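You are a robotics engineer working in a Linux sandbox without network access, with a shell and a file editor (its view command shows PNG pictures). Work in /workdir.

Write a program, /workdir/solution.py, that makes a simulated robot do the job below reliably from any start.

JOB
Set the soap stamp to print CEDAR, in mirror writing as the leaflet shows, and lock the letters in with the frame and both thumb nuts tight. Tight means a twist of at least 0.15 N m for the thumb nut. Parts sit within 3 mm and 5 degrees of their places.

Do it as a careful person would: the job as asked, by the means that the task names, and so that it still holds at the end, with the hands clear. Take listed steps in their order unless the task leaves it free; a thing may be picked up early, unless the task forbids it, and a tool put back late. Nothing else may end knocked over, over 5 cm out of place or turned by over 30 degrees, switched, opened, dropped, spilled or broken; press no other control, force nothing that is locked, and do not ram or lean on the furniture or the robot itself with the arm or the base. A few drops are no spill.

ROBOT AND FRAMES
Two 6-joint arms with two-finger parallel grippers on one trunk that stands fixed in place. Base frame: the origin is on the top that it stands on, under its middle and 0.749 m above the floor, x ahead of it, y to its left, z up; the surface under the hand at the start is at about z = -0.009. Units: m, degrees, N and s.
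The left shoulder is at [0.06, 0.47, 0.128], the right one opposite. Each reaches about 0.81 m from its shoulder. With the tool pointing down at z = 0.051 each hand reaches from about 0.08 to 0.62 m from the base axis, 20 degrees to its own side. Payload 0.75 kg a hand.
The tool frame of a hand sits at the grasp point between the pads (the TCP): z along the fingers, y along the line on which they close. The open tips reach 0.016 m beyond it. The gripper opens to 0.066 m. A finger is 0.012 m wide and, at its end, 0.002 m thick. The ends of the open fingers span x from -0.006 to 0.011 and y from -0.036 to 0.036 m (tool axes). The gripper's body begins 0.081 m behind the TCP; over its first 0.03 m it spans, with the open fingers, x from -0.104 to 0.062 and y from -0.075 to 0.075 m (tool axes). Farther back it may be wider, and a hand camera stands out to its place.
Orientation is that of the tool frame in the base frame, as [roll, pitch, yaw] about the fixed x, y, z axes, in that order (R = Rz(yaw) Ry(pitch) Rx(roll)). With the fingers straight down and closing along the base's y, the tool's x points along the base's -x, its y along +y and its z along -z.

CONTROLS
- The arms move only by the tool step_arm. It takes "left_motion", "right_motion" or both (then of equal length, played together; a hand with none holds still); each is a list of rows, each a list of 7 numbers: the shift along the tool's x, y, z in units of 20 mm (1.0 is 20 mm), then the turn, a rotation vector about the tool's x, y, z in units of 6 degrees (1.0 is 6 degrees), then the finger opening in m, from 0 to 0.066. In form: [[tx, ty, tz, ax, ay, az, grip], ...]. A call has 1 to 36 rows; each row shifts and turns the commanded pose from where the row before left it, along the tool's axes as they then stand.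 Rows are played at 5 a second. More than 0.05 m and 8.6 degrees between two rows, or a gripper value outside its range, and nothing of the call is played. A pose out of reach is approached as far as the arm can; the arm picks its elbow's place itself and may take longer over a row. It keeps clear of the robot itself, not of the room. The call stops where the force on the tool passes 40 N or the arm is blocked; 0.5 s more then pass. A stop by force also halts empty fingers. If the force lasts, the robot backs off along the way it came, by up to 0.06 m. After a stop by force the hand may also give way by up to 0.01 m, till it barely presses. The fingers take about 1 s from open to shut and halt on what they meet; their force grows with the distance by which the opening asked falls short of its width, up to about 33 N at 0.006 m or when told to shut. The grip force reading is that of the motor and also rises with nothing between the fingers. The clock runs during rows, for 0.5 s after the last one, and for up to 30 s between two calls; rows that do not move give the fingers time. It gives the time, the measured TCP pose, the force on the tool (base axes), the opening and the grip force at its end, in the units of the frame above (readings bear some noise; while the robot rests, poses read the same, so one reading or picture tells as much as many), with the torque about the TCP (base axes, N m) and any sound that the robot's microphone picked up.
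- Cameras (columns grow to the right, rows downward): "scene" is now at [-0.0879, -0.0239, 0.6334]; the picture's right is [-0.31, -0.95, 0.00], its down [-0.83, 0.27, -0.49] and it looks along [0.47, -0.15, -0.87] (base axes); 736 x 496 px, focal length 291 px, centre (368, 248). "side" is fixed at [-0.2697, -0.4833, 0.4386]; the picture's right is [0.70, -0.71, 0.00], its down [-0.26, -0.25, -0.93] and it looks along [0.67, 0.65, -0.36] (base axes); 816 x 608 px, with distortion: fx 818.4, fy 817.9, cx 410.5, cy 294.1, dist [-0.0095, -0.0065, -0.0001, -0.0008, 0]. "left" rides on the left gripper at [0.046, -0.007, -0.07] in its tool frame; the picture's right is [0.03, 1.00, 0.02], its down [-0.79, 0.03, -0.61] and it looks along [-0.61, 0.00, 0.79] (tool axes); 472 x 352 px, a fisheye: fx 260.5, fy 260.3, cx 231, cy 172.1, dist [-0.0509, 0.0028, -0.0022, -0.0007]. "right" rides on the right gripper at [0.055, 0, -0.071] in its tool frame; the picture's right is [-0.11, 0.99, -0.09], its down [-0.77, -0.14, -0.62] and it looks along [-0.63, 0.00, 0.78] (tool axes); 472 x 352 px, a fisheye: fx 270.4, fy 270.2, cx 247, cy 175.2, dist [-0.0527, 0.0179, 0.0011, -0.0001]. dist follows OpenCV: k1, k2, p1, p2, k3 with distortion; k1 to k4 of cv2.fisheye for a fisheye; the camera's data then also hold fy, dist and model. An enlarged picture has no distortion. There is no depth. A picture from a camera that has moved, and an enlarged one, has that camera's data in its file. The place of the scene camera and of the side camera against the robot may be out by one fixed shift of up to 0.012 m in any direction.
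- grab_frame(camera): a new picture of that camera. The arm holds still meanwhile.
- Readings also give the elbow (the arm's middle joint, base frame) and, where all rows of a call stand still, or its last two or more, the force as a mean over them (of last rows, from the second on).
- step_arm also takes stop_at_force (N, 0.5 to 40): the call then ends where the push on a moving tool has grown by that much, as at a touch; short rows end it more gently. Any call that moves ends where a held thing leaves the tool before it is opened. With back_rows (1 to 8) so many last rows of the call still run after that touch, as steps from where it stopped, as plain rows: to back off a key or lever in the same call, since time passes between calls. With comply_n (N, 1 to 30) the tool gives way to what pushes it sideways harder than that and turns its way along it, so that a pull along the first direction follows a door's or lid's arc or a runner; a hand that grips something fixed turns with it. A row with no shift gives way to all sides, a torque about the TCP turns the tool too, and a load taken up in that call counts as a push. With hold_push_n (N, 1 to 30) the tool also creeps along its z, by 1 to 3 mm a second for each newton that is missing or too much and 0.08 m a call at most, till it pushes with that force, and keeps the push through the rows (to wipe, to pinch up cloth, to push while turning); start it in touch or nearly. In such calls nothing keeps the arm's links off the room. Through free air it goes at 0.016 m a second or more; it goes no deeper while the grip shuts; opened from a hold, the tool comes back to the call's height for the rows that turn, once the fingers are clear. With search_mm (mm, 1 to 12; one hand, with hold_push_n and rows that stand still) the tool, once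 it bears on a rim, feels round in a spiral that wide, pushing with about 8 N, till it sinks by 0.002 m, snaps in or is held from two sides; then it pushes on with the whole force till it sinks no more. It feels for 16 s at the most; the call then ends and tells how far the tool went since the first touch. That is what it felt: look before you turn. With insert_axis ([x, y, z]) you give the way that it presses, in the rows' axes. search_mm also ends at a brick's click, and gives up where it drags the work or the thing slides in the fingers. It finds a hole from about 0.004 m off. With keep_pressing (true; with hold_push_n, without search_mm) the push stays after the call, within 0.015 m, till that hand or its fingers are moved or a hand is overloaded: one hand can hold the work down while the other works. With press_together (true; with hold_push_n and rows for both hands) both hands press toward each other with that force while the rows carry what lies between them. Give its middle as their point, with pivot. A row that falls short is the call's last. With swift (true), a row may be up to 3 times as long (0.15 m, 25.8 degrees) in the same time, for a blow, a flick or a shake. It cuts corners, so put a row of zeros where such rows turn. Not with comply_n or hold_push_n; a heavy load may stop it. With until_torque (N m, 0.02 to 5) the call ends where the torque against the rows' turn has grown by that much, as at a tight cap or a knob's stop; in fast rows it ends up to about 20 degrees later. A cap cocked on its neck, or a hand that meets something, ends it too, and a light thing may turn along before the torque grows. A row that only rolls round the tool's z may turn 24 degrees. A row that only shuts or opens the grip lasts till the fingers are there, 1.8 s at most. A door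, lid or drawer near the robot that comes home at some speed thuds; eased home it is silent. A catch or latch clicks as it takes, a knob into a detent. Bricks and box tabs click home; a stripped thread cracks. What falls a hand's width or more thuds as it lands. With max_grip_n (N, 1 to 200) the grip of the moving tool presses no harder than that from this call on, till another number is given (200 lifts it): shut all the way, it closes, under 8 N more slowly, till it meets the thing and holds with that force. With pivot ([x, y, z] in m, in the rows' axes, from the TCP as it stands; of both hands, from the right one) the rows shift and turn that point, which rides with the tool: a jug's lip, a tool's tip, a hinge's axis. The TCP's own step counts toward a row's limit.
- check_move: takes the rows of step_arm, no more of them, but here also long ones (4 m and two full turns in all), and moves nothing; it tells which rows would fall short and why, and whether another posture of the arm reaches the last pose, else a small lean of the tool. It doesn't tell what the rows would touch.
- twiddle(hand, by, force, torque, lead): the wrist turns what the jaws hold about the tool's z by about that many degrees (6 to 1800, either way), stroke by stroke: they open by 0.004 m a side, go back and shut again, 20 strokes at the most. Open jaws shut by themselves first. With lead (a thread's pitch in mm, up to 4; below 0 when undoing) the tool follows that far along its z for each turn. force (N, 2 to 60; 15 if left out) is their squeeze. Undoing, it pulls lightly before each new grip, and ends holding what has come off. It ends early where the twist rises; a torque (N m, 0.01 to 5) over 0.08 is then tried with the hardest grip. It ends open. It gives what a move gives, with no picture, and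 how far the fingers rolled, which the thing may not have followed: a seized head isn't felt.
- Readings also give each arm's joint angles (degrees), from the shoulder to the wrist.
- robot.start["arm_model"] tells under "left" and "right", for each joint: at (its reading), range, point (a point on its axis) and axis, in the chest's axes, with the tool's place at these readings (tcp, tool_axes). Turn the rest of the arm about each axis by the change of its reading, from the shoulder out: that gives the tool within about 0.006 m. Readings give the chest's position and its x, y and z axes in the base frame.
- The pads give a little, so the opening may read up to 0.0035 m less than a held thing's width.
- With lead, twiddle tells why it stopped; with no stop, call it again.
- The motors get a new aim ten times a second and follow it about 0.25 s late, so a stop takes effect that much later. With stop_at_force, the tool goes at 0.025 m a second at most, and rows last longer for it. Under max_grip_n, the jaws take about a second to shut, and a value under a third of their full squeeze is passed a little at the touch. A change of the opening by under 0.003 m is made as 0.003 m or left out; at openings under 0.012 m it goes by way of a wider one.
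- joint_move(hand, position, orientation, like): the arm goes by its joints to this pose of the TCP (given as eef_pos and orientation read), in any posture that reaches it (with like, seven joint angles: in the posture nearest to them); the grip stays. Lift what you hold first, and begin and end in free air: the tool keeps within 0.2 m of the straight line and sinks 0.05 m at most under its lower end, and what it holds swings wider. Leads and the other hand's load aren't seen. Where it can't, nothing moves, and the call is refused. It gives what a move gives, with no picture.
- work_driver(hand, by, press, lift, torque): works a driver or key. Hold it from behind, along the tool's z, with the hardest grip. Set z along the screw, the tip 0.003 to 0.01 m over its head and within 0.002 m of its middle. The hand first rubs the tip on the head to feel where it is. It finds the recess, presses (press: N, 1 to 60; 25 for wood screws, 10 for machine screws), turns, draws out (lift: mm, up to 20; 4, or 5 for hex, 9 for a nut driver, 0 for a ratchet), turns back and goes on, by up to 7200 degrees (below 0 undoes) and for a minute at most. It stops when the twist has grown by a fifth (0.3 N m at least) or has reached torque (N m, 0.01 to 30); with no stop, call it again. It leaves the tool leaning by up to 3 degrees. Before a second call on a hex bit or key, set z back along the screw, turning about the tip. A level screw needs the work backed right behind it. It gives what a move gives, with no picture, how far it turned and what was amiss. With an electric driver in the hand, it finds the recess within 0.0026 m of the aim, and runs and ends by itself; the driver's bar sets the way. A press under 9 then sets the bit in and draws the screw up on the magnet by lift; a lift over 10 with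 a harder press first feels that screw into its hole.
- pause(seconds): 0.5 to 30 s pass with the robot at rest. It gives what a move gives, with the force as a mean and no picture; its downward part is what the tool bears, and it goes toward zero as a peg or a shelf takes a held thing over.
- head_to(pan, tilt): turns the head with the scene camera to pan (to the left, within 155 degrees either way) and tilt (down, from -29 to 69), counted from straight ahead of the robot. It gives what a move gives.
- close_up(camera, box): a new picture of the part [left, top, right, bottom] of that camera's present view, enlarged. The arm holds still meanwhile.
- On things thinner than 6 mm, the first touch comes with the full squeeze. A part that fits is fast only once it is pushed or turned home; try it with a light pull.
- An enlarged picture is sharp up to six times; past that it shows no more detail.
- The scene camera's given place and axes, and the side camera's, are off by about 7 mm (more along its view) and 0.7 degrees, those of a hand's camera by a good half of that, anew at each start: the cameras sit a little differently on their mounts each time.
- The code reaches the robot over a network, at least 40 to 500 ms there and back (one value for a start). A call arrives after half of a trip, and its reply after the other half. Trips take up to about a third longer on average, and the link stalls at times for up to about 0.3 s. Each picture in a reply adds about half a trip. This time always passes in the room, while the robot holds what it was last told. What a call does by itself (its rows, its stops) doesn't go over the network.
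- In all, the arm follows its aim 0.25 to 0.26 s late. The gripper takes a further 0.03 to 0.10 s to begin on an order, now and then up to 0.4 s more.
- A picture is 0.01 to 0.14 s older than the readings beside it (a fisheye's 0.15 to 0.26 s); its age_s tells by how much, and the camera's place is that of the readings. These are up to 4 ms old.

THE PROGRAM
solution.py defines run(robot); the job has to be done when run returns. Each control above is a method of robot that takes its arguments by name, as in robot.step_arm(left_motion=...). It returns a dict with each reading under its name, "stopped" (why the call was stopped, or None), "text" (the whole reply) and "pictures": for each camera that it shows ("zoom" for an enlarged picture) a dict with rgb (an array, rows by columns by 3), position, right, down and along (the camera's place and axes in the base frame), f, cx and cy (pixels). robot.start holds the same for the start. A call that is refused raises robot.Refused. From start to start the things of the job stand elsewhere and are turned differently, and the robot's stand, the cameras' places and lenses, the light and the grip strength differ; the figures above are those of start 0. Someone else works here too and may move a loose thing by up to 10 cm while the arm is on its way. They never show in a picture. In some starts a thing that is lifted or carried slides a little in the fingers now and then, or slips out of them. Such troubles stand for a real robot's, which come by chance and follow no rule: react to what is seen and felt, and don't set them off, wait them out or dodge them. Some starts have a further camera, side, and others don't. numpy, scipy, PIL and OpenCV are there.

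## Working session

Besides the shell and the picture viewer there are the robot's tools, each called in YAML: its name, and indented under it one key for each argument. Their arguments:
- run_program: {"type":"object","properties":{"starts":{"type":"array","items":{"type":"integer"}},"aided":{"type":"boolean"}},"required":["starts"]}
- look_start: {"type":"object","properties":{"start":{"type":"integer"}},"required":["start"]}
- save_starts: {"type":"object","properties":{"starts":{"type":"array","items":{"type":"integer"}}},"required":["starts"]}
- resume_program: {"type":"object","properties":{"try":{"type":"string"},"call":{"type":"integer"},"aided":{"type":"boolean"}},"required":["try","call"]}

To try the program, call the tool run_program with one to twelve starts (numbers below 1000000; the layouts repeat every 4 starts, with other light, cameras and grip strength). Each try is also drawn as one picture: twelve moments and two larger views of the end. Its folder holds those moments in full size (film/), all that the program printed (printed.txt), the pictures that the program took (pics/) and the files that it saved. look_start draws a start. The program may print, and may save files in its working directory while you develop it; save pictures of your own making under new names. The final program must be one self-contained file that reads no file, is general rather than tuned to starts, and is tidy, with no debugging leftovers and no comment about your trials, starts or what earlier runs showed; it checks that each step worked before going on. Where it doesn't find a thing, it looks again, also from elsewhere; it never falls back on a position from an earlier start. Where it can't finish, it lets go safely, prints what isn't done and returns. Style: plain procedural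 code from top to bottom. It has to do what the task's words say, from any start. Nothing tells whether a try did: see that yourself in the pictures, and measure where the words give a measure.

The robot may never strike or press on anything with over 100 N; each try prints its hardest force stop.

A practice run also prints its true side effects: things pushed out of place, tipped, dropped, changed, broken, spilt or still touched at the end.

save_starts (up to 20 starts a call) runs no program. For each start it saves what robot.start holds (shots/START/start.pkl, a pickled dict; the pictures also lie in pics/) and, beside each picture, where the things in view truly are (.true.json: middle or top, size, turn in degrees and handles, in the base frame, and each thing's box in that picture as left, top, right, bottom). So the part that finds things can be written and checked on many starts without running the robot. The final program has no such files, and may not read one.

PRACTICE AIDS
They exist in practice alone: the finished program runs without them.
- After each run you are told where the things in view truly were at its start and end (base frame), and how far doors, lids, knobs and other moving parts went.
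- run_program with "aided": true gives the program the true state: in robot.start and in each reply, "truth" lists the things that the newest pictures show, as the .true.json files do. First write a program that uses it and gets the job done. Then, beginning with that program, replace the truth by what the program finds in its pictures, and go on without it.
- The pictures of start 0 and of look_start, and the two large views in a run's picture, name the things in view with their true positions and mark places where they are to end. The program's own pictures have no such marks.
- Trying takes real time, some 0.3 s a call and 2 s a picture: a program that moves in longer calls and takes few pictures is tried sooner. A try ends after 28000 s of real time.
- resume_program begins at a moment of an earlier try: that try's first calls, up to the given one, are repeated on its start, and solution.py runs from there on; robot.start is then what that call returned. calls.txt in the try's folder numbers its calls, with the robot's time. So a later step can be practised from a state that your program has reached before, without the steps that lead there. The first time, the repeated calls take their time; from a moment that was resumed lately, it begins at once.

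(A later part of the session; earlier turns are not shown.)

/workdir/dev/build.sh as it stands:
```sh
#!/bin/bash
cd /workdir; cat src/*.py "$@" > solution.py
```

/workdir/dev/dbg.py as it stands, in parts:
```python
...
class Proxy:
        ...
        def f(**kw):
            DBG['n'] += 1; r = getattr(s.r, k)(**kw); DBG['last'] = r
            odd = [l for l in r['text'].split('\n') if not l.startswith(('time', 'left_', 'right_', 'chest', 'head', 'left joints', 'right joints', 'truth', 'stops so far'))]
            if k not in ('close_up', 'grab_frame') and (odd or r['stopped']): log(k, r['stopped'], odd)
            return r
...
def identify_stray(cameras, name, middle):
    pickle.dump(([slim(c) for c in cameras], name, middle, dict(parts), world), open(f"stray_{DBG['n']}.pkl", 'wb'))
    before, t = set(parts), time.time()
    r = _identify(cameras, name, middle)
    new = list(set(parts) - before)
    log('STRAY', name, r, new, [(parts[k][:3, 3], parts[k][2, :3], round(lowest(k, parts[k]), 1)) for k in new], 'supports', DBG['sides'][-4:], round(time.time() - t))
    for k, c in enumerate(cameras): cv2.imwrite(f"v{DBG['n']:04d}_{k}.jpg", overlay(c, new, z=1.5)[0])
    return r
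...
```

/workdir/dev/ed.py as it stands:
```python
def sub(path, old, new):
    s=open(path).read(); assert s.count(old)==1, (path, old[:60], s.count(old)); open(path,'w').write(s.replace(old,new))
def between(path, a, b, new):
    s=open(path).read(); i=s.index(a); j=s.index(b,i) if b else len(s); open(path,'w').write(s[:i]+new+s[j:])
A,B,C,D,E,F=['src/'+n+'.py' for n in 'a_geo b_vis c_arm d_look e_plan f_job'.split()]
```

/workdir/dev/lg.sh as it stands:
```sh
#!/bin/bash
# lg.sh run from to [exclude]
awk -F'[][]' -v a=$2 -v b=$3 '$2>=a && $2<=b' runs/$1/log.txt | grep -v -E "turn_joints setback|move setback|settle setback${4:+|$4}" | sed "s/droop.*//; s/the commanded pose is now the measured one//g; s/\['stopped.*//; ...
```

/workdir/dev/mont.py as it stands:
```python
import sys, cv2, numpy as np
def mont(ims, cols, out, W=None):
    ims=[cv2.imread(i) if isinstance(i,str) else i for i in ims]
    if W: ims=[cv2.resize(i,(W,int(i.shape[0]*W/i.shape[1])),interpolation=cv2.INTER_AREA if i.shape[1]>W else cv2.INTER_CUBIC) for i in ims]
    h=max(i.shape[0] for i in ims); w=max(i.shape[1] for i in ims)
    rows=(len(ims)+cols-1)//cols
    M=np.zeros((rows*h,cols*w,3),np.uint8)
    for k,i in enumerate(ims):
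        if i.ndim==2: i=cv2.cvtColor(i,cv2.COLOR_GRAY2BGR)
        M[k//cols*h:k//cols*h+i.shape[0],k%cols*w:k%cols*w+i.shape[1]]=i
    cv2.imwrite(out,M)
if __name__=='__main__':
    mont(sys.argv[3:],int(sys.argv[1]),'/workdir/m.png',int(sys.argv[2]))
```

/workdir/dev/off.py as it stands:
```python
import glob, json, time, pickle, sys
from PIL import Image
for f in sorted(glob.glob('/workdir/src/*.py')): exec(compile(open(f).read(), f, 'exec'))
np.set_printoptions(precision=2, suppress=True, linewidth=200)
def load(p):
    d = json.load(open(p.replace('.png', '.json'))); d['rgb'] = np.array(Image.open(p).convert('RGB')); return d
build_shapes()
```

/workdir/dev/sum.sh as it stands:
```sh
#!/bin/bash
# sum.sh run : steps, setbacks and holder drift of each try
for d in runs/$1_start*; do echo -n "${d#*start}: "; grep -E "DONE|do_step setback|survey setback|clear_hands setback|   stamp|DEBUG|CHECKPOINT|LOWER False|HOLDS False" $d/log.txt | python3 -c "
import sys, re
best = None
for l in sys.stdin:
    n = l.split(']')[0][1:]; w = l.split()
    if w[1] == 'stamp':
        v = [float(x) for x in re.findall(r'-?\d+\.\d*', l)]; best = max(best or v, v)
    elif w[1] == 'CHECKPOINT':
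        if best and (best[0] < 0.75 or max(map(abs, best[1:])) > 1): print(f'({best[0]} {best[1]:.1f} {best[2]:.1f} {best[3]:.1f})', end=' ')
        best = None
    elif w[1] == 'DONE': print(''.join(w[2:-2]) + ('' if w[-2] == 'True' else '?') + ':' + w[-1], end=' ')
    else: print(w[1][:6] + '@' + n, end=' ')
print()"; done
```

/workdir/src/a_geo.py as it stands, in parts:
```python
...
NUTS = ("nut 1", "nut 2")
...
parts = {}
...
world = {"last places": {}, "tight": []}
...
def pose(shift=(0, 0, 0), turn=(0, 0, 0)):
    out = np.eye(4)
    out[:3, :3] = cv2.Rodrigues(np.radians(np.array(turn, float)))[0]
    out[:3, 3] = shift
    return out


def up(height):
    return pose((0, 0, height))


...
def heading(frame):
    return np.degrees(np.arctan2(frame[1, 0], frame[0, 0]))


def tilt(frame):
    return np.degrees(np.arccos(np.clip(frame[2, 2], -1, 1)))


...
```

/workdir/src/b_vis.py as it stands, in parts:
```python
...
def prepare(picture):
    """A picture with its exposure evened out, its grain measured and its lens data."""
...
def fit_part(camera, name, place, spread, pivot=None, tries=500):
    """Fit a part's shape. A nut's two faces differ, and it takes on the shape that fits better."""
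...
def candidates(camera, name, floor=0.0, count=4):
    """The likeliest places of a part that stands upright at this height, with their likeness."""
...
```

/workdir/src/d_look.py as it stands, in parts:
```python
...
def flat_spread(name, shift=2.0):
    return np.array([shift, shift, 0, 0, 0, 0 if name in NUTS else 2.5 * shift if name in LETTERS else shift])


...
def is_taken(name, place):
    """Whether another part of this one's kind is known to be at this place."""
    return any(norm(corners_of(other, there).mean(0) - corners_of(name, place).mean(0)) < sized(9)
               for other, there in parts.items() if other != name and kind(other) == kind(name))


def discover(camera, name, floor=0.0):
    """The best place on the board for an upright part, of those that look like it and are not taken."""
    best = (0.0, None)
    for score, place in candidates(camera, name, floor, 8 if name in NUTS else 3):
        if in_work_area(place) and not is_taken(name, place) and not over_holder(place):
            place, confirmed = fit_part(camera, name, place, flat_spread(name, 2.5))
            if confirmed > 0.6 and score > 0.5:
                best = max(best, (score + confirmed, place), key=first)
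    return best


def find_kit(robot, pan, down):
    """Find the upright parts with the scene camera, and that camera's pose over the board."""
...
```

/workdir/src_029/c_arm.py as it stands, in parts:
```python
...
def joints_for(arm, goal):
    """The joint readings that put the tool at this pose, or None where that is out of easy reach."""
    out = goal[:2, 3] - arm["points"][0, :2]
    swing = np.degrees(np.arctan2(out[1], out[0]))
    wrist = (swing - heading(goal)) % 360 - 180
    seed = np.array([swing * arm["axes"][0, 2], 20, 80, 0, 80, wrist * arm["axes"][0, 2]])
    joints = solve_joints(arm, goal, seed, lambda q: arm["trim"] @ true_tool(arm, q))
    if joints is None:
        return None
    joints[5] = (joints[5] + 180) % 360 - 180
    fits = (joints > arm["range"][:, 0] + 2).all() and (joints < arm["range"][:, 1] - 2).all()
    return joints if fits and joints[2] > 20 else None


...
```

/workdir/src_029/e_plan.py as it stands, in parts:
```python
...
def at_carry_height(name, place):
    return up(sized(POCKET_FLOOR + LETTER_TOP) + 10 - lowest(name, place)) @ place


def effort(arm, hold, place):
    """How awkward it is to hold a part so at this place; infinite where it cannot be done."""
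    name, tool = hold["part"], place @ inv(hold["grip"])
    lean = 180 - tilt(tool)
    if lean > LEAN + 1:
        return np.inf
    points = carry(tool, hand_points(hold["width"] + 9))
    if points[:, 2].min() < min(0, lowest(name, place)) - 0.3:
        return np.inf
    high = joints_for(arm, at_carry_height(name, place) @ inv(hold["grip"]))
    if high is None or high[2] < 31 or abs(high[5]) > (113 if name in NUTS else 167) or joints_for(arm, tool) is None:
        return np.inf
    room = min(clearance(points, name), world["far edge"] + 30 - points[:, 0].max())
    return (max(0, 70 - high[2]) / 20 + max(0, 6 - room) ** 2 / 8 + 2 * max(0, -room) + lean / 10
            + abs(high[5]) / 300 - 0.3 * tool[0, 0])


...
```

```bash
cd /workdir && cp -r src src_030; grep -c FLIP runs/030*/log.txt; head -12 runs/030_start83/log.txt | cut -c1-260; dev/sum.sh 030 | grep ^88; n=$(grep "force on the tool" runs/030_start88/log.txt | head -1 | sed 's/\[\([0-9]*\).*/\1/'); dev/lg.sh 030_start88 $((n-14)) $((n+30)) "stamp|discover|PATCHES|UPRIGHT" | cut -c1-180; ls runs/030_start85/film runs/030_start85/pics | grep -v -E "zoom|left|right|side" | tail -5
```

```text
runs/030_start82/log.txt:0
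runs/030_start83/log.txt:0
runs/030_start84/log.txt:22
runs/030_start85/log.txt:0
runs/030_start86/log.txt:21
runs/030_start87/log.txt:2
runs/030_start88/log.txt:41
runs/030_start89/log.txt:40
[10] get_ready setback too little of the kit is found
[19] move [-2.79 -0.07  0.63 -0.25 -0.55  0.28] droop [ 0.08  1.12  0.54  0.08 -0.35 -0.07]
[21] move [ 1.35  0.62 -2.34 -0.37 -0.21 -0.21] droop [ 0.03  0.84  0.66 -0.03 -0.41  0.02]
[23] move [ 1.59  0.88  2.57 -0.5   0.63  0.3 ] droop [ 0.04  1.    0.66  0.05 -0.13 -0.14]
[25] move [ 1.14 -0.71  1.15  0.25  0.2  -0.21] droop [ 0.01  1.06  0.69 -0.09 -0.11 -0.04]
[28] move [-0.44 -1.58  0.5   0.29 -0.13 -0.17] droop [-0.03  1.14  0.49 -0.09 -0.18 -0.11]
[30] move [-1.2   0.45 -3.2   0.09 -0.52  0.26] droop [-0.01  0.94  0.41  0.03 -0.17  0.01]
[32] move [ 0.29 -1.74  2.37  0.44  0.16  0.1 ] droop [-0.03  0.98  0.59 -0.05 -0.15  0.06]
[34] move [-1.69 -1.37  0.82 -0.01 -0.15  0.1 ] droop [ 0.06  1.13  0.42  0.03 -0.11  0.19]
[36] ready 1.1700686184254288 ['holder', 'frame', 'nut 1', 'nut 2', 'C', 'E', 'D', 'A', 'R', 'T', 'L', 'M'] [0.0, 1.67, 1.61, 1.66, 1.68, 1.64, 1.7, 1.71, 1.63, 1.68, 1.64, 1.57, 1.67, 1.59, 1.77, 1.66, 1.72, 1.7, 1.67, 1.67, 1.61, 1.68] 80
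[40]    stamp 0.99 [-0.01  0.01  0.  ]
[40]    stamp 0.99 [-0.01  0.01  0.  ]
88: C:33 E:35 D:36 A:38 R:33 frame:36 do_ste@286 nut1?:21 do_ste@349 do_ste@371 nut1?:21 nut1:109 do_ste@549 do_ste@590 do_ste@618 nut2?:18 nut2:92 
[576] move [ 1. 0.67 0.5 -0.13 -0.22 0.13] 
[577] move [ 1.25 0.92 0.08 0.1 -0.02 0.17] 
[578] move [ 0.4 -0.9 1.18 -0.28 -0.42 0.06] 
[579] move [-0.97 -0.14 5.75 0.23 -0.94 -0.31] 
[580] grip True [-3.05 2.06 -1.85 -0.56 4.33 -8.92]
[581] step_arm None ['right hand out of reach, approached as far as the arm can: row 12 (row 12: joint 6 at its end (1 is at the shoulder); short by 0.004 m and 1.0 degrees)']
[581] move [-6.42 -5.17 16.07 0.77 -0.25 0.49] 
[584] settle 3 calls 4.38 [-12.52 13.76 30.6 3.16 -2.52 7.55]
[587] sink 3 12.46 [173.69 -36.15 15.07 -10.08 -24.33 -5.35] [-0.6, -0.4, 3.1]
[588] fingers 36.3 gap 36.3 0.0
[590] step_arm stopped in row 7 (right hand): the force on the tool passed its limit at 40 N (the readings are from after the stop); 
[590] do_step setback the right arm was stopped: stopped in row 7 (right hand): the force on the tool passed its limit at 40 N (the readings are from after the stop); 
[592] move [-1.38 3.44 8.86 0.49 -1.89 1.21] 
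[601] SEEK 4 missing []
[601] CHECKPOINT 601 1176
[601] PLAN nut 2 right goals 2 w 27.9 from [ 201.91 -133.38 0. ] tilt 0 head -40 lean 0 to [274.5 -32.74 37.66] tilt 0 head -80 lean 0
[602] move [ 0.07 1.48 1.45 0.44 -0.06 0.11] 
[603] sight nut 2 FLIP 0.94 [ 201.22 -132.51 1. 0.07 0.01 -40. ]
[604] move [-0.98 -1.15 1.03 0.17 0.21 -0.45] 
[604] settle 0 calls 0.48 [-0.98 -1.15 1.03 0.17 0.21 -0.45]
[605] sight nut 2 FLIP 0.91 [ 201.42 -131.76 0.08 -0.02 -0.11 -40. ]
[606] move [ 1.94 0.16 0.6 0.12 -0.19 0.2 ] 
[606] settle 0 calls 0.67 [ 1.94 0.16 0.6 0.12 -0.19 0.2 ]
[611] settle 5 calls 0.78 [-0. -0.67 -1.1 -0.55 -0.09 0.11]
[612] fingers 0 gap 26.3 16.3
[613] move [-1.22 0.52 1.44 0.29 0.37 0.21] 
[614] move [ 0.08 0.51 1.15 0.25 -0. 0.13] 
[615] move [ 0.14 0. 0.88 -0.14 -0.07 -0.04] 
[616] move [ 1.91 -0.81 -3.04 -0.16 -0.3 -0.22] 
[616] INJECT drop nut 2 29
[617] move [-0.42 -0.27 -1.95 -0.32 -0.23 0.15] 
[618] set_fingers setback nut 2 slipped out of the fingers
[618] do_step setback nut 2 slipped out of the fingers
[619] fingers 10.0 gap 10.0 0.0
runs/030_start85/pics:
000_scene.json
000_scene.png
006_scene.json
006_scene.png
```

View /workdir/runs/030_start85/film.png

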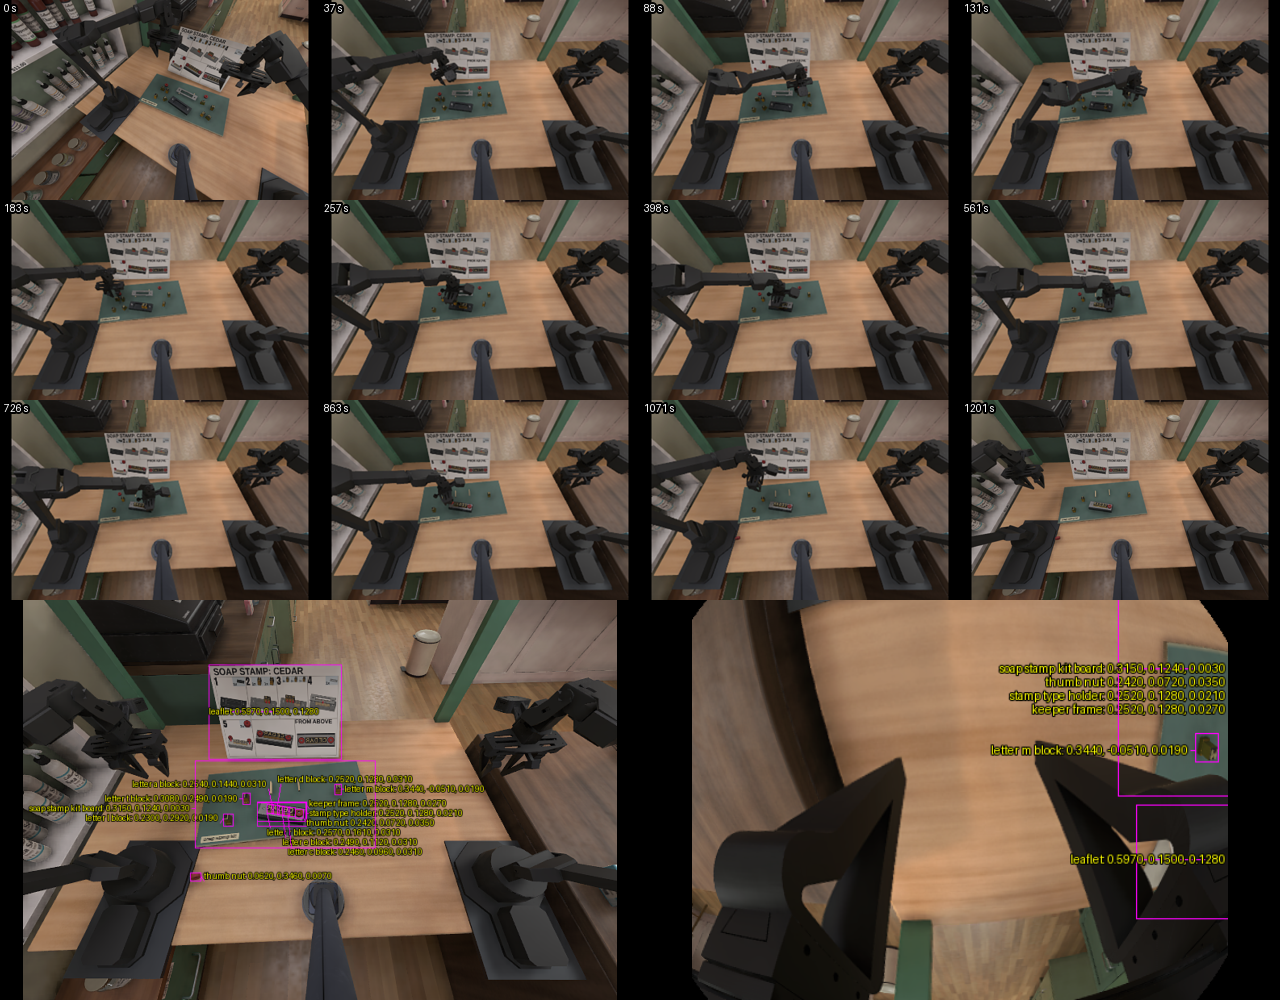

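```bash
cd /workdir && dev/lg.sh 030_start88 566 576 "stamp|discover|PATCHES|UPRIGHT" | cut -c1-180; python3 - <<'E'
exec(open('dev/off.py').read())
J = pickle.load(open('runs/030_start88/joints.pkl', 'rb'))
a = pickle.load(open('runs/030_start88/state_601.pkl', 'rb'))[1]; print(a['right']['range'].T)
for n, h, t, aim, q, d in J:
    if 577 <= n <= 593: print(n, 'turn', t.round(1), 'aim', aim.round(1), 'q', q.round(1))
E
grep -l "out of reach, appr" runs/02[3-9]*/log.txt runs/030*/log.txt; sed -n '/^58[0-9] /p' runs/030_start88/calls.txt | cut -c1-200
```

```text
[567] STRAY nut 2 True ['nut 2'] [(array([217.84, 38.86, 13.8 ]), array([-0.14, 0.99, 0.02]), np.float64(0.0))] supports [0.8, 0.81, 0.82, 0.81] 4
[567] SEEK 12 missing []
[567] CHECKPOINT 567 1083
[567] PLAN nut 2 right goals 2 w 27.9 from [217.84 38.86 13.8 ] tilt 89 head -29 lean 38 to [ 261.6 -124.32 3.25] tilt 15 head -120 lean 40
[568] move [ 0.4 -0.15 1.19 0.09 -0.25 0.05] 
[569] sight nut 2 0.67 [ 217.02 39.73 10.75 -111.9 -0.04 107.11]
[570] move [-0.09 0.33 0.82 -0.2 -0.07 -0.13] 
[570] settle 0 calls 0.28 [-0.09 0.33 0.82 -0.2 -0.07 -0.13]
[571] sight nut 2 0.85 [ 218.44 41.53 5.38 -111.04 -1.21 107.43]
[572] move [-0.61 -0.17 -1.58 0.01 0.03 0.12] 
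[572] settle 0 calls 0.54 [-0.61 -0.17 -1.58 0.01 0.03 0.12]
[574] settle 2 calls 0.4 [-0.52 -0.19 -0.16 0.01 0.18 0.06]
[575] fingers 0 gap 26.3 16.3
[576] move [ 1. 0.67 0.5 -0.13 -0.22 0.13] 
[[-175. -104.    2. -175. -105. -175.]
 [ 175.   70.  178.  175.  126.  175.]]
577 turn [ 0.  -1.6 -1.   0.7  2.  -1.7] aim [ 91.7  34.6  79.5 -47.3  61.5 -47.2] q [ 91.6  36.5  80.4 -47.1  61.3 -47. ]
578 turn [ 0.  -3.  -2.4  1.4  3.9 -3.8] aim [ 91.7  31.6  77.1 -45.8  65.4 -51. ] q [ 91.5  33.5  77.9 -45.4  64.9 -51.3]
579 turn [-27.2 -38.7  59.   31.9 -58.9  63.1] aim [ 64.3  -7.1 136.8 -13.8   5.8  12.2] q [ 64.4  -6.1 137.1 -14.9   5.9  13.6]
581 turn [ -0.1   8.8   3.   54.  -11.6 -54.3] aim [ 64.2   2.7 139.9  39.2  -5.9 -40.9] q [ 62.8  -0.7 139.7   5.1  -1.7  -7.5]
582 turn [ 0.9  3.3  0.4  0.  -3.3  0. ] aim [ 64.1   2.9 140.2   5.4  -5.4  -8. ] q [ 62.2  -0.3 139.8 -58.5  -4.1  54.7]
583 turn [1.1 2.8 0.  0.6 0.  0. ] aim [ 64.1   3.2 139.6 -57.1  -4.6  53.9] q [ 62.5  -0.1 139.9 -90.8  -7.8  86.6]
585 turn [0.  6.4 0.  0.  0.  0. ] aim [  61.7    4.1  139.7 -101.3  -12.3   96. ] q [  60.3    1.1  139.7 -108.1  -16.5  101.7]
586 turn [0.  2.7 0.  0.  0.  0. ] aim [  60.9    4.5  139.7 -107.5  -16.4  100.9] q [  59.6    1.3  139.7 -111.5  -20.7  103.7]
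587 turn [0.  2.3 0.  0.  0.  0. ] aim [  60.6    4.7  139.7 -110.5  -20.2  102.5] q [  59.2    1.6  139.7 -113.6  -24.6  104.5]
592 turn [  -0.    -1.5   -0.8 -177.3   16.1  177.3] aim [ 69.9  -9.3 138.4 -12.2   5.9  10.4] q [ 70.   -8.7 139.6  -4.7   4.5   2.5]
593 turn [ 0.  -6.4 -5.3  0.1 11.7 -0. ] aim [ 70.2 -16.6 133.2  -4.8  16.8   2.7] q [ 69.5 -16.3 134.7   1.5  15.6  -4.2]
runs/030_start88/log.txt
580 1169.2 s close_up
581 1172.9 s step_arm
582 1176.3 s step_arm
583 1181.5 s step_arm
584 1184.4 s step_arm
585 1188.4 s step_arm
586 1191.1 s step_arm
587 1193.7 s step_arm
588 1195.4 s step_arm
589 1203.4 s step_arm
```

```bash
cd /workdir && ls runs/030_start83/pics | head -40 | tr '\n' ' '; cat > dev/t9.py <<'E'
"""Offline: replay the first look of recorded tries."""
exec(open('/workdir/dev/off.py').read())
class R:
    def __init__(s, run): s.z = iter(sorted(glob.glob(run + '/pics/0[0-2]?_zoom.png'))); s.s = sorted(glob.glob(run + '/pics/00?_scene.png'))[1]
    def head_to(s, **k): pass
    def pause(s, **k): pass
    def grab_frame(s, **k): return {'pictures': {'scene': load(s.s)}}
    def close_up(s, **k): return {'pictures': {'zoom': load(next(s.z))}}
def take_readings(r): pass
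_d = discover
def discover(camera, name, floor=0.0):
    if name == 'frame':
        for score, place in candidates(camera, name, floor, 3):
            print('  ', round(float(score), 2), place[:3, 3], round(heading(place)), [round(fit_part(camera, name, place, flat_spread(name, 2.5))[1], 2) for _ in range(6)])
        raise StopIteration
    return _d(camera, name, floor)
for run in sys.argv[1:]:
    print(run)
    try: find_kit(R(run), 0, 58)
    except StopIteration: print('  ', world['scale'])
E
python3 dev/t9.py runs/030_start83 runs/030_start87; python3 dev/mont.py 2 800 $(ls runs/030_start83/pics/0[01]?_zoom.png | sed -n 2,5p)
```

```text
000_left.json 000_left.png 000_right.json 000_right.png 000_scene.json 000_scene.png 000_side.json 000_side.png 006_scene.json 006_scene.png 007_zoom.json 007_zoom.png 008_zoom.json 008_zoom.png 009_zoom.json 009_zoom.png 010_zoom.json 010_zoom.png 011_zoom.json 011_zoom.png 015_scene.json 015_scene.png 016_zoom.json 016_zoom.png 017_zoom.json 017_zoom.png 018_zoom.json 018_zoom.png 019_zoom.json 019_zoom.png 020_zoom.json 020_zoom.png 023_zoom.json 023_zoom.png 025_zoom.json 025_zoom.png 028_zoom.json 028_zoom.png 031_zoom.json 031_zoom.png runs/030_start83
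   0.49 [410.61   7.42   7.5 ] -100 [1.0, 1.0, 1.0, 1.0, 1.0, 1.0]
   0.39 [372.8   11.62   7.5 ] -95 [0.43, 0.43, 0.42, 0.43, 0.42, 0.43]
   1.2002154662120144
runs/030_start87
   0.55 [404.12   7.83   7.5 ] -100 [1.0, 1.0, 1.0, 1.0, 1.0, 1.0]
   0.38 [370.66  32.92   7.5 ] -95 [0.46, 0.46, 0.46, 0.46, 0.45, 0.46]
   0.38 [366.48  -0.53   7.5 ] -100 [0.52, 0.48, 0.5, 0.5, 0.5, 0.51]
   1.1949582232327678
```

View /workdir/m.png

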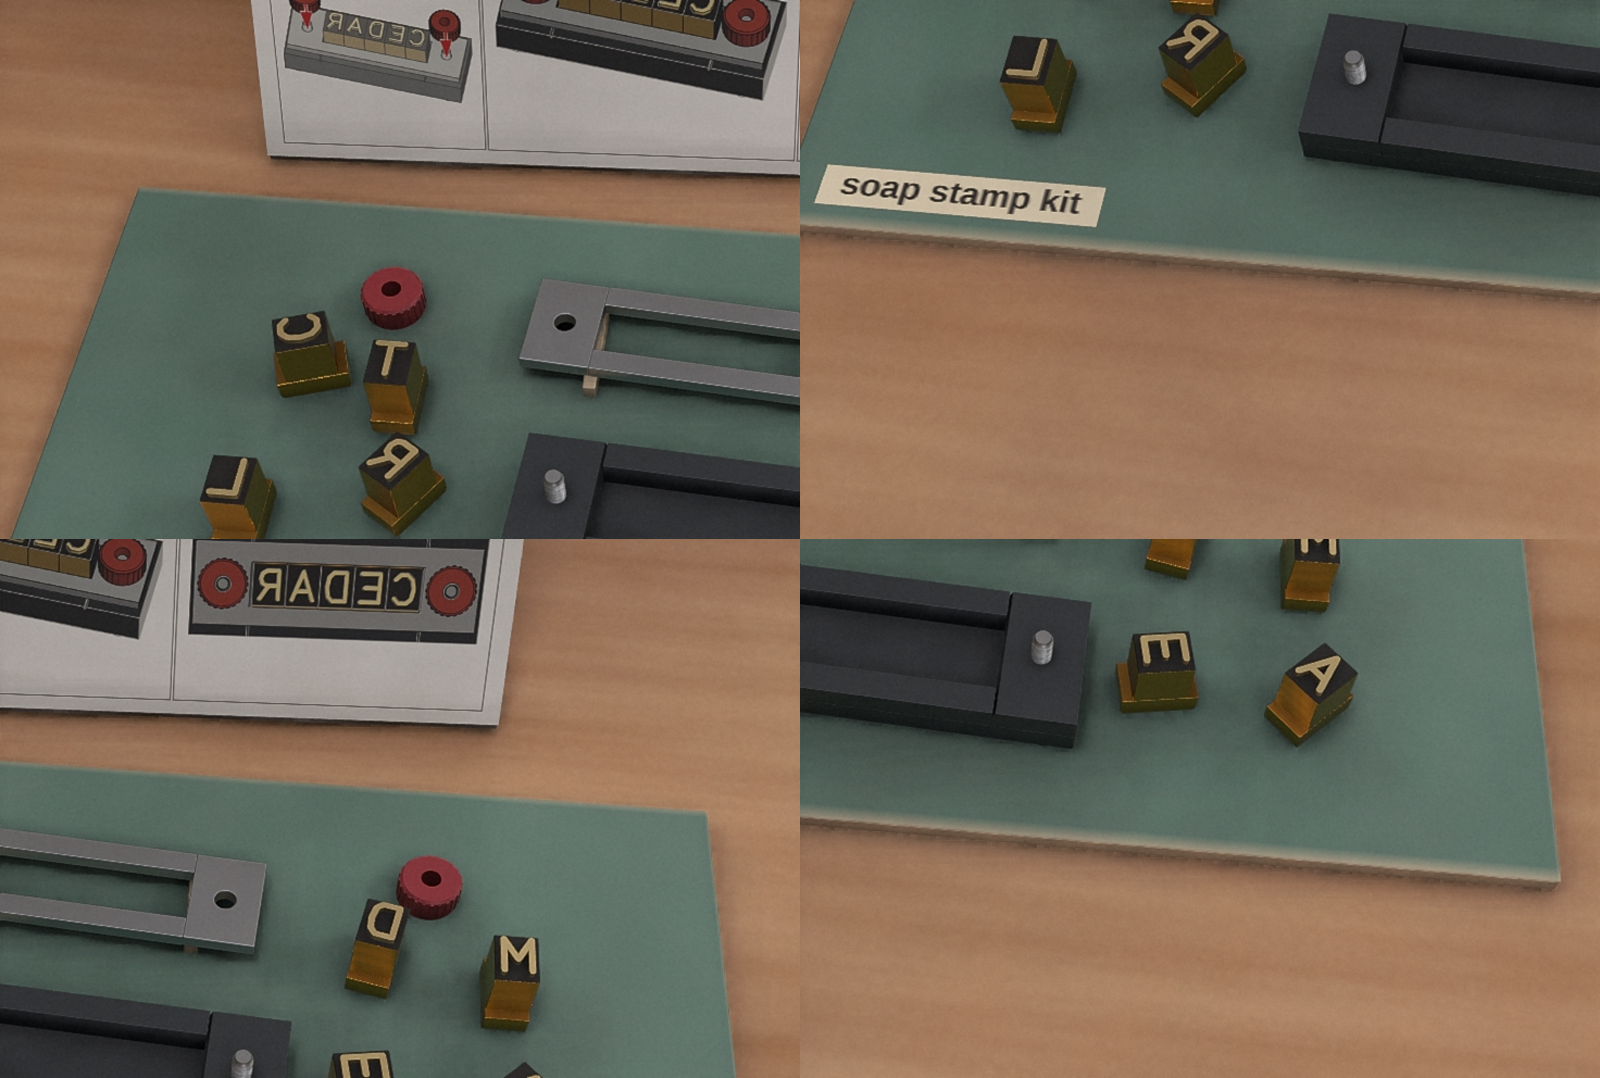

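```bash
cd /workdir && python3 - <<'E'
import sys; sys.path.insert(0, 'dev')
from ed import *
sub(D, "if confirmed > 0.6 and score > 0.5:", 'if confirmed > 0.6 and score > 0.5 or name == "frame" and confirmed > 0.8:')
sub(C, "return joints if fits and joints[2] > 20 else None", "return joints if fits and joints[2] > 20 and joints[4] > 12 else None")
sub(E, '''    high = joints_for(arm, at_carry_height(name, place) @ inv(hold["grip"]))
    if high is None or high[2] < 31 or abs(high[5]) > (113 if name in NUTS else 167) or joints_for(arm, tool) is None:
        return np.inf
''', '''    high = joints_for(arm, at_carry_height(name, place) @ inv(hold["grip"]))
    if high is None or high[2] < 31 or abs(high[5]) > (113 if name in NUTS else 167):
        return np.inf
    low = joints_for(arm, tool)
    if low is None or low[4] < 22:
        return np.inf
''')
import pickle, glob, numpy as np
m = sorted((round(min(q[4] for n, h, t, aim, q, d in pickle.load(open(f, 'rb')))), f[5:16]) for f in glob.glob('runs/02[3-9]*/joints.pkl') + glob.glob('runs/030*/joints.pkl'))
print(m[:14], m[len(m) // 2])
E
python3 dev/t5.py frame runs/029*/stray* > /tmp/a.txt & python3 dev/t5.py nut runs/030*/stray* > /tmp/b.txt; wait; cat /tmp/a.txt /tmp/b.txt | sed 's/  */ /g' | cut -c1-170
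```

```text
[(-25, '030_start88'), (-2, '025_start42'), (1, '029_start76'), (8, '029_start78'), (15, '024_start29'), (17, '027_start62'), (18, '027_start63'), (19, '029_start80'), (20, '030_start84'), (24, '027_start61'), (30, '025_start46'), (33, '027_start64'), (33, '028_start69'), (45, '023_start27')] (52, '023_start21')
start74/ [250.58 91.16 18.21] 41 0.2 16 aside 8.7 left w 12 room 0.3 low 22.8 [251. 91. 18.] tilt 41 lean 27 [322. 102. 7.] tilt 0 lean 16
start75/ [336.88 -8.44 18.33] 51 0.0 15 aside 10.9 right w 12 room 1.1 low 23.1 [337. -8. 18.] tilt 51 lean 39 [400. -2. 8.] tilt 0 lean 21
start75/ [336.91 -7.95 18.17] 51 0.0 16 aside 10.3 right w 12 room 1.0 low 22.8 [337. -8. 18.] tilt 51 lean 39 [400. -2. 8.] tilt 0 lean 21
start76/ [269.97 29.94 38.13] 43 21.6 13 aside 10.4 left w 12 room 2.3 low 49.8 [270. 30. 38.] tilt 43 lean 5 [368. 6. 11.] tilt 5 lean 40
start76/ [260.73 31.84 38.41] 43 22.0 14 aside 9.9 left w 12 room 3.2 low 50.1 [261. 32. 38.] tilt 43 lean 5 [368. 6. 11.] tilt 5 lean 40
start76/ [256.71 32.63 37.34] 49 19.3 15 aside 6.5 left w 12 room 3.9 low 44.6 [257. 33. 37.] tilt 49 lean 20 [368. 6. 8.] tilt 0 lean 30
start76/ [256.79 32.54 37.3 ] 49 19.2 14 aside 9.1 left w 12 room 2.4 low 47.6 [257. 33. 37.] tilt 49 lean 6 [368. 6. 11.] tilt 5 lean 40
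start76/ [227.89 21.07 15.05] 39 0.0 14 aside 5.8 left w 12 room 4.5 low 19.7 [228. 21. 15.] tilt 39 lean 25 [368. 6. 8.] tilt 0 lean 16
start76/ [229.02 21.44 15.1 ] 39 0.0 16 aside 5.8 left w 12 room 2.9 low 19.8 [229. 21. 15.] tilt 39 lean 24 [368. 6. 8.] tilt 0 lean 16
start76/ [228.25 21.24 14.96] 39 0.0 16 aside 5.3 left w 12 room 3.8 low 19.7 [228. 21. 15.] tilt 39 lean 24 [368. 6. 8.] tilt 0 lean 16
start77/ [278.79 129.52 14.79] 47 0.1 16 aside 9.3 left w 10 room 1.3 low 20.0 [279. 130. 15.] tilt 47 lean 32 [350. 135. 8.] tilt 0 lean 16
start78/ [234.2 89.82 39.25] 44 23.0 14 aside 8.6 left w 12 room 1.3 low 46.6 [234. 90. 39.] tilt 44 lean 15 [328. 105. 7.] tilt 0 lean 30
start78/ [233.94 89.31 39.17] 44 23.0 13 aside 8.4 left w 12 room 1.2 low 46.5 [234. 89. 39.] tilt 44 lean 15 [328. 105. 7.] tilt 0 lean 30
start78/ [261.82 98.83 14.32] 37 0.0 16 aside 5.0 left w 10 room 4.6 low 17.2 [262. 99. 14.] tilt 37 lean 38 [328. 105. 7.] tilt 0 lean 5
start79/ [322.52 -12.58 38.48] 50 16.1 15 aside 6.9 right w 12 room 4.5 low 45.7 [323. -13. 38.] tilt 50 lean 21 [403. -9. 8.] tilt 0 lean 30
start80/ [271.88 31.09 38.76] 27 28.5 17 direct 9.3 left w 46 room 2.1 low 24.9 [272. 31. 39.] tilt 27 lean 27 [273. 31. 24.] tilt 0 lean 0
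start81/ [276.88 128.35 13.23] 40 0.0 18 aside 6.7 left w 9 room 2.4 low 15.0 [277. 128. 13.] tilt 40 lean 41 [345. 133. 8.] tilt 0 lean 5
start82/ [258.92 2.67 32.05] 0 32.0 4 direct 1.1 left w 28 room 4.7 low 37.2 [259. 3. 32.] tilt 0 lean 0 [239. 2. 38.] tilt 0 lean 0
start82/ [232.5 137.48 31.79] 0 31.8 4 direct 0.3 left w 28 room 7.0 low 36.9 [232. 137. 32.] tilt 0 lean 0 [215. 128. 38.] tilt 0 lean 0
start83/ [323.47 78.71 30.8 ] 0 30.8 5 direct 0.3 left w 28 room 6.1 low 35.9 [323. 79. 31.] tilt 0 lean 0 [307. 69. 38.] tilt 0 lean 0
start83/ [300.44 -67.54 31.8 ] 0 31.8 4 direct 0.4 right w 28 room 7.1 low 36.9 [300. -68. 32.] tilt 0 lean 0 [287. -57. 38.] tilt 0 lean 0
start84/ [330.27 135.94 14.23] 92 0.0 5 aside 12.1 left w 13 room 5.0 low 12.6 [330. 136. 14.] tilt 92 lean 11 [274. 141. 10.] tilt 50 lean 40
start84/ [264.1 -69.26 14.87] 89 1.0 5 aside 12.6 right w 28 room 2.3 low 5.9 [264. -69. 15.] tilt 89 lean 27 [ 244. -139. 5.] tilt 25 lean 40
start85/ [226.74 62.27 26.99] 0 27.0 4 direct 1.2 left w 25 room 4.4 low 30.5 [227. 62. 27.] tilt 0 lean 0 [245. 61. 33.] tilt 0 lean 0
start86/ [202.19 141.1 35.61] 23 30.6 4 direct 2.8 left w 28 room 5.4 low 32.3 [202. 141. 36.] tilt 23 lean 23 [211. 147. 38.] tilt 0 lean 0
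start86/ [244.1 14.06 35.76] 25 31.4 4 direct 3.2 right w 28 room 8.7 low 36.2 [244. 14. 36.] tilt 25 lean 25 [236. 21. 38.] tilt 0 lean 0
start87/ [305.34 69.72 38.84] 0 38.8 5 direct 0.2 left w 28 room 5.6 low 43.9 [305. 70. 39.] tilt 0 lean 0 [305. 70. 38.] tilt 0 lean 0
start88/ [332.8 119.39 14.1 ] 87 0.2 5 aside 9.8 left w 28 room 7.1 low 9.0 [333. 119. 14.] tilt 87 lean 22 [432. 156. 5.] tilt 25 lean 40
start88/ [336.58 89.21 43.23] 89 29.4 5 aside 10.1 left w 28 room 8.7 low 37.4 [337. 89. 43.] tilt 89 lean 26 [372. 206. 17.] tilt 155 lean 40
start88/ [325.18 84.93 43.64] 88 29.7 5 aside 10.1 left w 28 room 8.3 low 36.6 [325. 85. 44.] tilt 88 lean 24 [432. 156. 5.] tilt 25 lean 40
start88/ [217.75 38.86 13.77] 89 0.0 5 aside 9.7 left w 28 room 46.0 low 7.6 [218. 39. 14.] tilt 89 lean 34 [422. 116. 3.] tilt 15 lean 40
start88/ [221.04 -65.24 13.7 ] 86 0.0 5 aside 10.0 right w 28 room 9.7 low 10.0 [221. -65. 14.] tilt 86 lean 11 [ 332. -104. 7.] tilt 35 lean 40
```

```bash
cd /workdir && python3 - <<'E'
import pickle, glob, numpy as np
np.set_printoptions(precision=0, suppress=True, linewidth=200)
for r in ('025_start42', '029_start76', '029_start78', '024_start29', '027_start62'):
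    print(r, [(n, round(q[4])) for n, h, t, aim, q, d in pickle.load(open(f'runs/{r}/joints.pkl', 'rb')) if q[4] < 26][:24])
E
dev/lg.sh 029_start75 262 269 "stamp|discover|PATCHES|UPRIGHT" | cut -c1-180; grep PLAN runs/025_start42/log.txt | sed 's/  */ /g' | grep -v "lean 0 to.*lean 0"; ls runs/02[457]*/stray* | wc -l
```

```text
025_start42 [(201, 13), (203, -1), (204, -2), (205, -2), (206, -2), (208, 1), (210, 8), (211, 16)]
029_start76 [(637, 22), (659, 21), (660, 21), (662, 23), (663, 24), (665, 8), (667, 1), (668, 4), (669, 3), (671, 16), (672, 22)]
029_start78 [(477, 15), (479, 8), (480, 8), (481, 8), (482, 8), (484, 10), (485, 13), (486, 18)]
024_start29 [(106, 21), (108, 15), (109, 15), (111, 17), (112, 20), (113, 23)]
027_start62 [(178, 21), (180, 17), (181, 17), (183, 18), (184, 21), (185, 26)]
[263] move [-0.59 -0.91 -0.6 0.31 -0.19 -0.07] 
[265] move [ 0.1 0.17 -2.91 -0.21 0.13 0.05] 
[267] STRAY frame True ['frame'] [(array([336.86, -8.42, 18.3 ]), array([0. , 0.78, 0.63]), np.float64(0.0))] supports [0.41, 0.91, 0.91, 0.91] 43
[267] SEEK 12 missing []
[267] CHECKPOINT 267 446
[267] PLAN frame right goals 2 w 11.7 from [336.86 -8.42 18.3 ] tilt 51 head -102 lean 37 to [400.24 -1.83 7.75] tilt 0 head -98 lean 16
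[267] do_step setback a pose is out of the right arm's reach
[189] PLAN A left goals 0 w 23.1 from [206.71 223.7 9.63] tilt 90 head 16 lean 35 to [225.71 198.99 2.42] tilt 15 head 120 lean 40
32
```

```bash
cd /workdir && python3 - <<'E'
import sys; sys.path.insert(0, 'dev')
from ed import *
sub(E, '''    if low is None or low[4] < 22:
''', '''    if low is None or low[4] < 22 or lean > 15 and joints_for(arm, tool @ up(-70)) is None:
''')
E
python3 dev/t5.py frame runs/029*/stray* > /tmp/a.txt & (python3 dev/t5.py block runs/02[457]*/stray* > /tmp/b.txt 2>&1 ); wait; cat /tmp/a.txt | awk '{for(i=1;i<=NF;i++) if($i=="aside"||$i=="direct") printf "%s ", $(i+1)}'; echo; cat /tmp/b.txt | sed 's/  */ /g' | cut -c1-170
```

```text
9.7 10.5 10.8 11.0 9.3 8.2 8.7 5.5 6.4 5.5 9.5 8.6 9.2 4.8 6.9 9.3 7.0 
start29/ [260.39 -44.6 9.61] 93 0.0 5 aside 10.2 right w 20 room 7.4 low 1.8 [260. -45. 10.] tilt 93 lean 38 [310. 26. 2.] tilt 15 lean 40
start42/ [206.71 223.69 9.61] 90 0.3 5 aside 11.0 left w 23 room 19.2 low 2.9 [207. 224. 10.] tilt 90 lean 35 [226. 199. 2.] tilt 15 lean 40
start43/ [323.94 101.01 10.18] 90 0.0 5 aside 10.1 left w 23 room 5.8 low 2.3 [324. 101. 10.] tilt 90 lean 35 [299. 150. 2.] tilt 15 lean 40
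Traceback (most recent call last):
 File "/workdir/dev/t5.py", line 17, in <module>
 pl = parts[name]
 ~~~~~^^^^^^
KeyError: 'D'
```

```bash
cd /workdir && sed -i 's/^    pl = parts\[name\]/    if name not in parts: print(f, "not found"); continue\n    pl = parts[name]/' dev/t5.py; grep -H "STRAY . " runs/02[57]*/log.txt | cut -c6-60; python3 dev/t5.py block runs/025*/stray* > /tmp/a.txt & python3 dev/t5.py block runs/027*/stray* > /tmp/b.txt; wait; cat /tmp/a.txt /tmp/b.txt | sed 's/  */ /g' | cut -c1-170;  dev/build.sh && python3 dev/lint.py | grep -v -E "unused local|shadows"; awk 'length>120' solution.py; grep -n -i -E "open\(|pickle|log\(|debug|trial [0-9]|start [0-9]|truth" solution.py
```

```text
025_start42/log.txt:[189] STRAY A True ['A'] [(array([2
025_start43/log.txt:[261] STRAY R True ['R'] [(array([3
025_start46/log.txt:[165] STRAY D True ['D'] [(array([2
025_start49/log.txt:[67] STRAY C True ['C'] [(array([32
027_start58/log.txt:[176] STRAY A True ['A'] [(array([2
027_start58/log.txt:[214] STRAY A True ['A'] [(array([2
027_start59/log.txt:[217] STRAY R True ['R'] [(array([2
027_start60/log.txt:[151] STRAY D True ['D'] [(array([3
027_start60/log.txt:[186] STRAY D True ['D'] [(array([ 
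027_start60/log.txt:[222] STRAY D True ['D'] [(array([ 
027_start60/log.txt:[257] STRAY D True ['D'] [(array([ 
027_start60/log.txt:[291] STRAY D True ['D'] [(array([ 
027_start60/log.txt:[326] STRAY D True ['D'] [(array([ 
027_start61/log.txt:[92] STRAY E True ['E'] [(array([21
027_start62/log.txt:[175] STRAY A True ['A'] [(array([2
027_start63/log.txt:[118] STRAY E True ['E'] [(array([3
027_start63/log.txt:[162] STRAY E True ['E'] [(array([3
027_start63/log.txt:[195] STRAY E True ['E'] [(array([3
027_start63/log.txt:[226] STRAY E True ['E'] [(array([3
027_start63/log.txt:[270] STRAY E True ['E'] [(array([ 
027_start64/log.txt:[99] STRAY E True ['E'] [(array([29
027_start65/log.txt:[216] STRAY R True ['R'] [(array([3
start42/ [206.71 223.69 9.61] 90 0.3 0 aside 9.9 left w 23 room 19.2 low 2.9 [207. 224. 10.] tilt 90 lean 35 [226. 199. 2.] tilt 15 lean 40
start43/ [323.94 101.01 10.18] 90 0.0 0 aside 9.6 left w 23 room 5.8 low 2.3 [324. 101. 10.] tilt 90 lean 35 [299. 150. 2.] tilt 15 lean 40
runs/025_start46/stray_165.pkl not found
start49/ [324.4 41.44 8.06] 90 0.0 5 aside 20.0 left w 20 room -0.5 low 2.7 [324. 41. 8.] tilt 90 lean 5 [374. 227. 8.] tilt 90 lean 5
start58/ [273.37 197.55 15.92] 94 0.0 5 aside 24.5 left w 23 room 0.4 low 7.3 [273. 198. 16.] tilt 94 lean 32 [304. -24. 9.] tilt 90 lean 15
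start58/ [223.26 207.66 9.32] 90 0.0 5 aside 11.2 left w 23 room 4.9 low 2.2 [223. 208. 9.] tilt 90 lean 35 [224. 206. 2.] tilt 15 lean 40
start59/ [241.66 139.8 9.74] 90 0.3 5 aside 10.6 left w 23 room 13.0 low 2.4 [242. 140. 10.] tilt 90 lean 35 [301. 128. 2.] tilt 15 lean 40
start60/ [333.26 -97.13 9.53] 90 0.2 0 aside 9.9 right w 23 room 6.0 low 2.8 [333. -97. 10.] tilt 90 lean 35 [ 383. -117. 2.] tilt 15 lean 40
start60/ [ 262.7 -181.2 9.3] 90 0.0 0 aside 10.2 right w 23 room 10.5 low 2.6 [ 263. -181. 9.] tilt 90 lean 35 [ 383. -117. 2.] tilt 15 lean 40
start60/ [ 263.63 -181.32 9.32] 90 0.0 0 aside 10.4 right w 23 room 9.6 low 2.6 [ 264. -181. 9.] tilt 90 lean 35 [ 383. -117. 2.] tilt 15 lean 40
start60/ [ 262.44 -181.8 9.33] 90 0.0 0 aside 10.2 right w 23 room 9.3 low 2.1 [ 262. -182. 9.] tilt 90 lean 35 [ 263. -177. 2.] tilt 15 lean 40
start60/ [ 262.6 -180.89 9.42] 90 0.1 0 aside 10.1 right w 23 room 9.4 low 2.2 [ 263. -181. 9.] tilt 90 lean 35 [ 263. -177. 2.] tilt 15 lean 40
start60/ [ 264.98 -181.34 9.28] 90 0.0 0 aside 10.0 right w 23 room 8.3 low 2.1 [ 265. -181. 9.] tilt 90 lean 35 [ 263. -177. 2.] tilt 15 lean 40
start61/ [214.67 -11.45 8.45] 90 0.3 4 aside 9.7 left w 20 room 5.7 low 1.4 [215. -11. 8.] tilt 90 lean 35 [316. -16. 2.] tilt 15 lean 40
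start62/ [208.48 168.01 10.54] 91 0.6 4 aside 13.5 left w 23 room 20.1 low 4.6 [208. 168. 11.] tilt 91 lean 4 [186. 181. 9.] tilt 90 lean 5
start63/ [354.08 2.65 9.35] 90 0.0 5 aside 39.8 left w 23 room -3.1 low 8.2 [354. 3. 9.] tilt 90 lean 35 [407. 176. 9.] tilt 90 lean 35
start63/ [354.11 2.59 9.34] 90 0.0 5 aside 40.0 left w 23 room -3.7 low 9.6 [354. 3. 9.] tilt 90 lean 25 [367. 186. 9.] tilt 90 lean 25
start63/ [354.13 2.75 9.68] 91 0.0 5 aside 39.3 left w 23 room -3.2 low 8.4 [354. 3. 10.] tilt 91 lean 34 [407. 176. 9.] tilt 90 lean 35
start63/ [362.14 -1.98 9.26] 90 0.0 5 aside 19.7 right w 23 room 0.2 low 7.8 [362. -2. 9.] tilt 90 lean 5 [ 297. -124. 9.] tilt 90 lean 5
start63/ [ 295.63 -121.83 9.46] 90 0.0 4 aside 9.7 right w 23 room 6.5 low 2.2 [ 296. -122. 9.] tilt 90 lean 35 [ 297. -124. 2.] tilt 15 lean 40
runs/027_start64/stray_99.pkl not found
start65/ [329.68 83.27 15.39] 101 0.2 4 aside 17.8 left w 16 room 3.7 low 16.8 [330. 83. 15.] tilt 101 lean 4 [256. 14. 15.] tilt 100 lean 5
unused globals set()
1995 lines
482:    return np.log(rgb.astype(np.float32) + 15) @ mix.T
612:    logs = cv2.GaussianBlur(np.log(view["rgb"].astype(np.float32) + 15), (0, 0), 1)
```

```bash
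cd /workdir && grep STRAY runs/025_start46/log.txt runs/027_start64/log.txt | cut -c1-260; python3 - <<'E'
exec(open('/workdir/dev/off.py').read())
_f = fit_from_sides; L = []
def fit_from_sides(*a):
    r = _f(*a); L.append(r); return r
for f in ('runs/025_start46/stray_165.pkl', 'runs/027_start64/stray_99.pkl'):
    cams, name, spot, p, w = pickle.load(open(f, 'rb'))
    if spot.shape != (4, 4): spot = pose(spot)
    for c in cams: c['views'] = [prepare(v) for v in c['views']]
    for k in range(5):
        parts.clear(); parts.update(p); world.update(w)
        ok = identify_stray(cams, name, spot)
        print(f, ok, np.array([r[0] for r in L[-14:]]), L[-1][1][:3, 3], round(tilt(L[-1][1])), is_taken(name, L[-1][1]))
E
```

```text
runs/025_start46/log.txt:[165] STRAY D True ['D'] [(array([213.53, -60.34,   8.95]), array([-1.  ,  0.01, -0.  ]), np.float64(-0.5))] supports [0.29, 0.37, 0.86, 0.87] 5
runs/027_start64/log.txt:[99] STRAY E True ['E'] [(array([291.01,  61.26,  45.71]), array([-0.05,  0.16, -0.99]), np.float64(9.8))] supports [0.54, 0.54, 0.61, 0.61] 7
runs/025_start46/stray_165.pkl True [0.37 0.3  0.34 0.37 0.33 0.35 0.86 0.44 0.25 0.41 0.4  0.31 0.87 0.86] [213.53 -60.34   8.95] 90 False
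runs/025_start46/stray_165.pkl False [0.32 0.38 0.4  0.27 0.43 0.36 0.29 0.26 0.34 0.36 0.36 0.32 0.4  0.26] [201.87 -47.09  23.85] 172 False
runs/025_start46/stray_165.pkl False [0.42 0.43 0.28 0.41 0.33 0.35 0.35 0.36 0.34 0.34 0.38 0.37 0.34 0.36] [201.78 -47.77  21.22] 164 False
runs/025_start46/stray_165.pkl True [0.36 0.86 0.87 0.43 0.38 0.36 0.39 0.37 0.3  0.39 0.42 0.44 0.86 0.86] [213.54 -60.34   8.93] 90 False
runs/025_start46/stray_165.pkl True [0.3  0.86 0.86 0.36 0.43 0.35 0.4  0.38 0.33 0.34 0.35 0.43 0.87 0.85] [213.57 -60.34   8.83] 90 False
runs/027_start64/stray_99.pkl False [0.31 0.24 0.31 0.48 0.47 0.38 0.61 0.57 0.51 0.55 0.48 0.49 0.58 0.57] [290.73  61.35  45.79] 167 False
runs/027_start64/stray_99.pkl True [0.33 0.3  0.27 0.61 0.55 0.56 0.47 0.42 0.55 0.38 0.57 0.55 0.58 0.61] [291.02  61.26  45.65] 171 False
runs/027_start64/stray_99.pkl False [0.26 0.56 0.55 0.54 0.46 0.58 0.45 0.54 0.45 0.44 0.55 0.55 0.58 0.59] [291.03  61.28  45.58] 171 False
runs/027_start64/stray_99.pkl False [0.28 0.41 0.59 0.48 0.61 0.61 0.44 0.47 0.39 0.49 0.44 0.55 0.57 0.59] [291.01  61.26  45.65] 171 False
runs/027_start64/stray_99.pkl True [0.42 0.29 0.29 0.26 0.56 0.4  0.61 0.56 0.59 0.56 0.6  0.48 0.61 0.61] [291.    61.26  45.86] 171 False
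```

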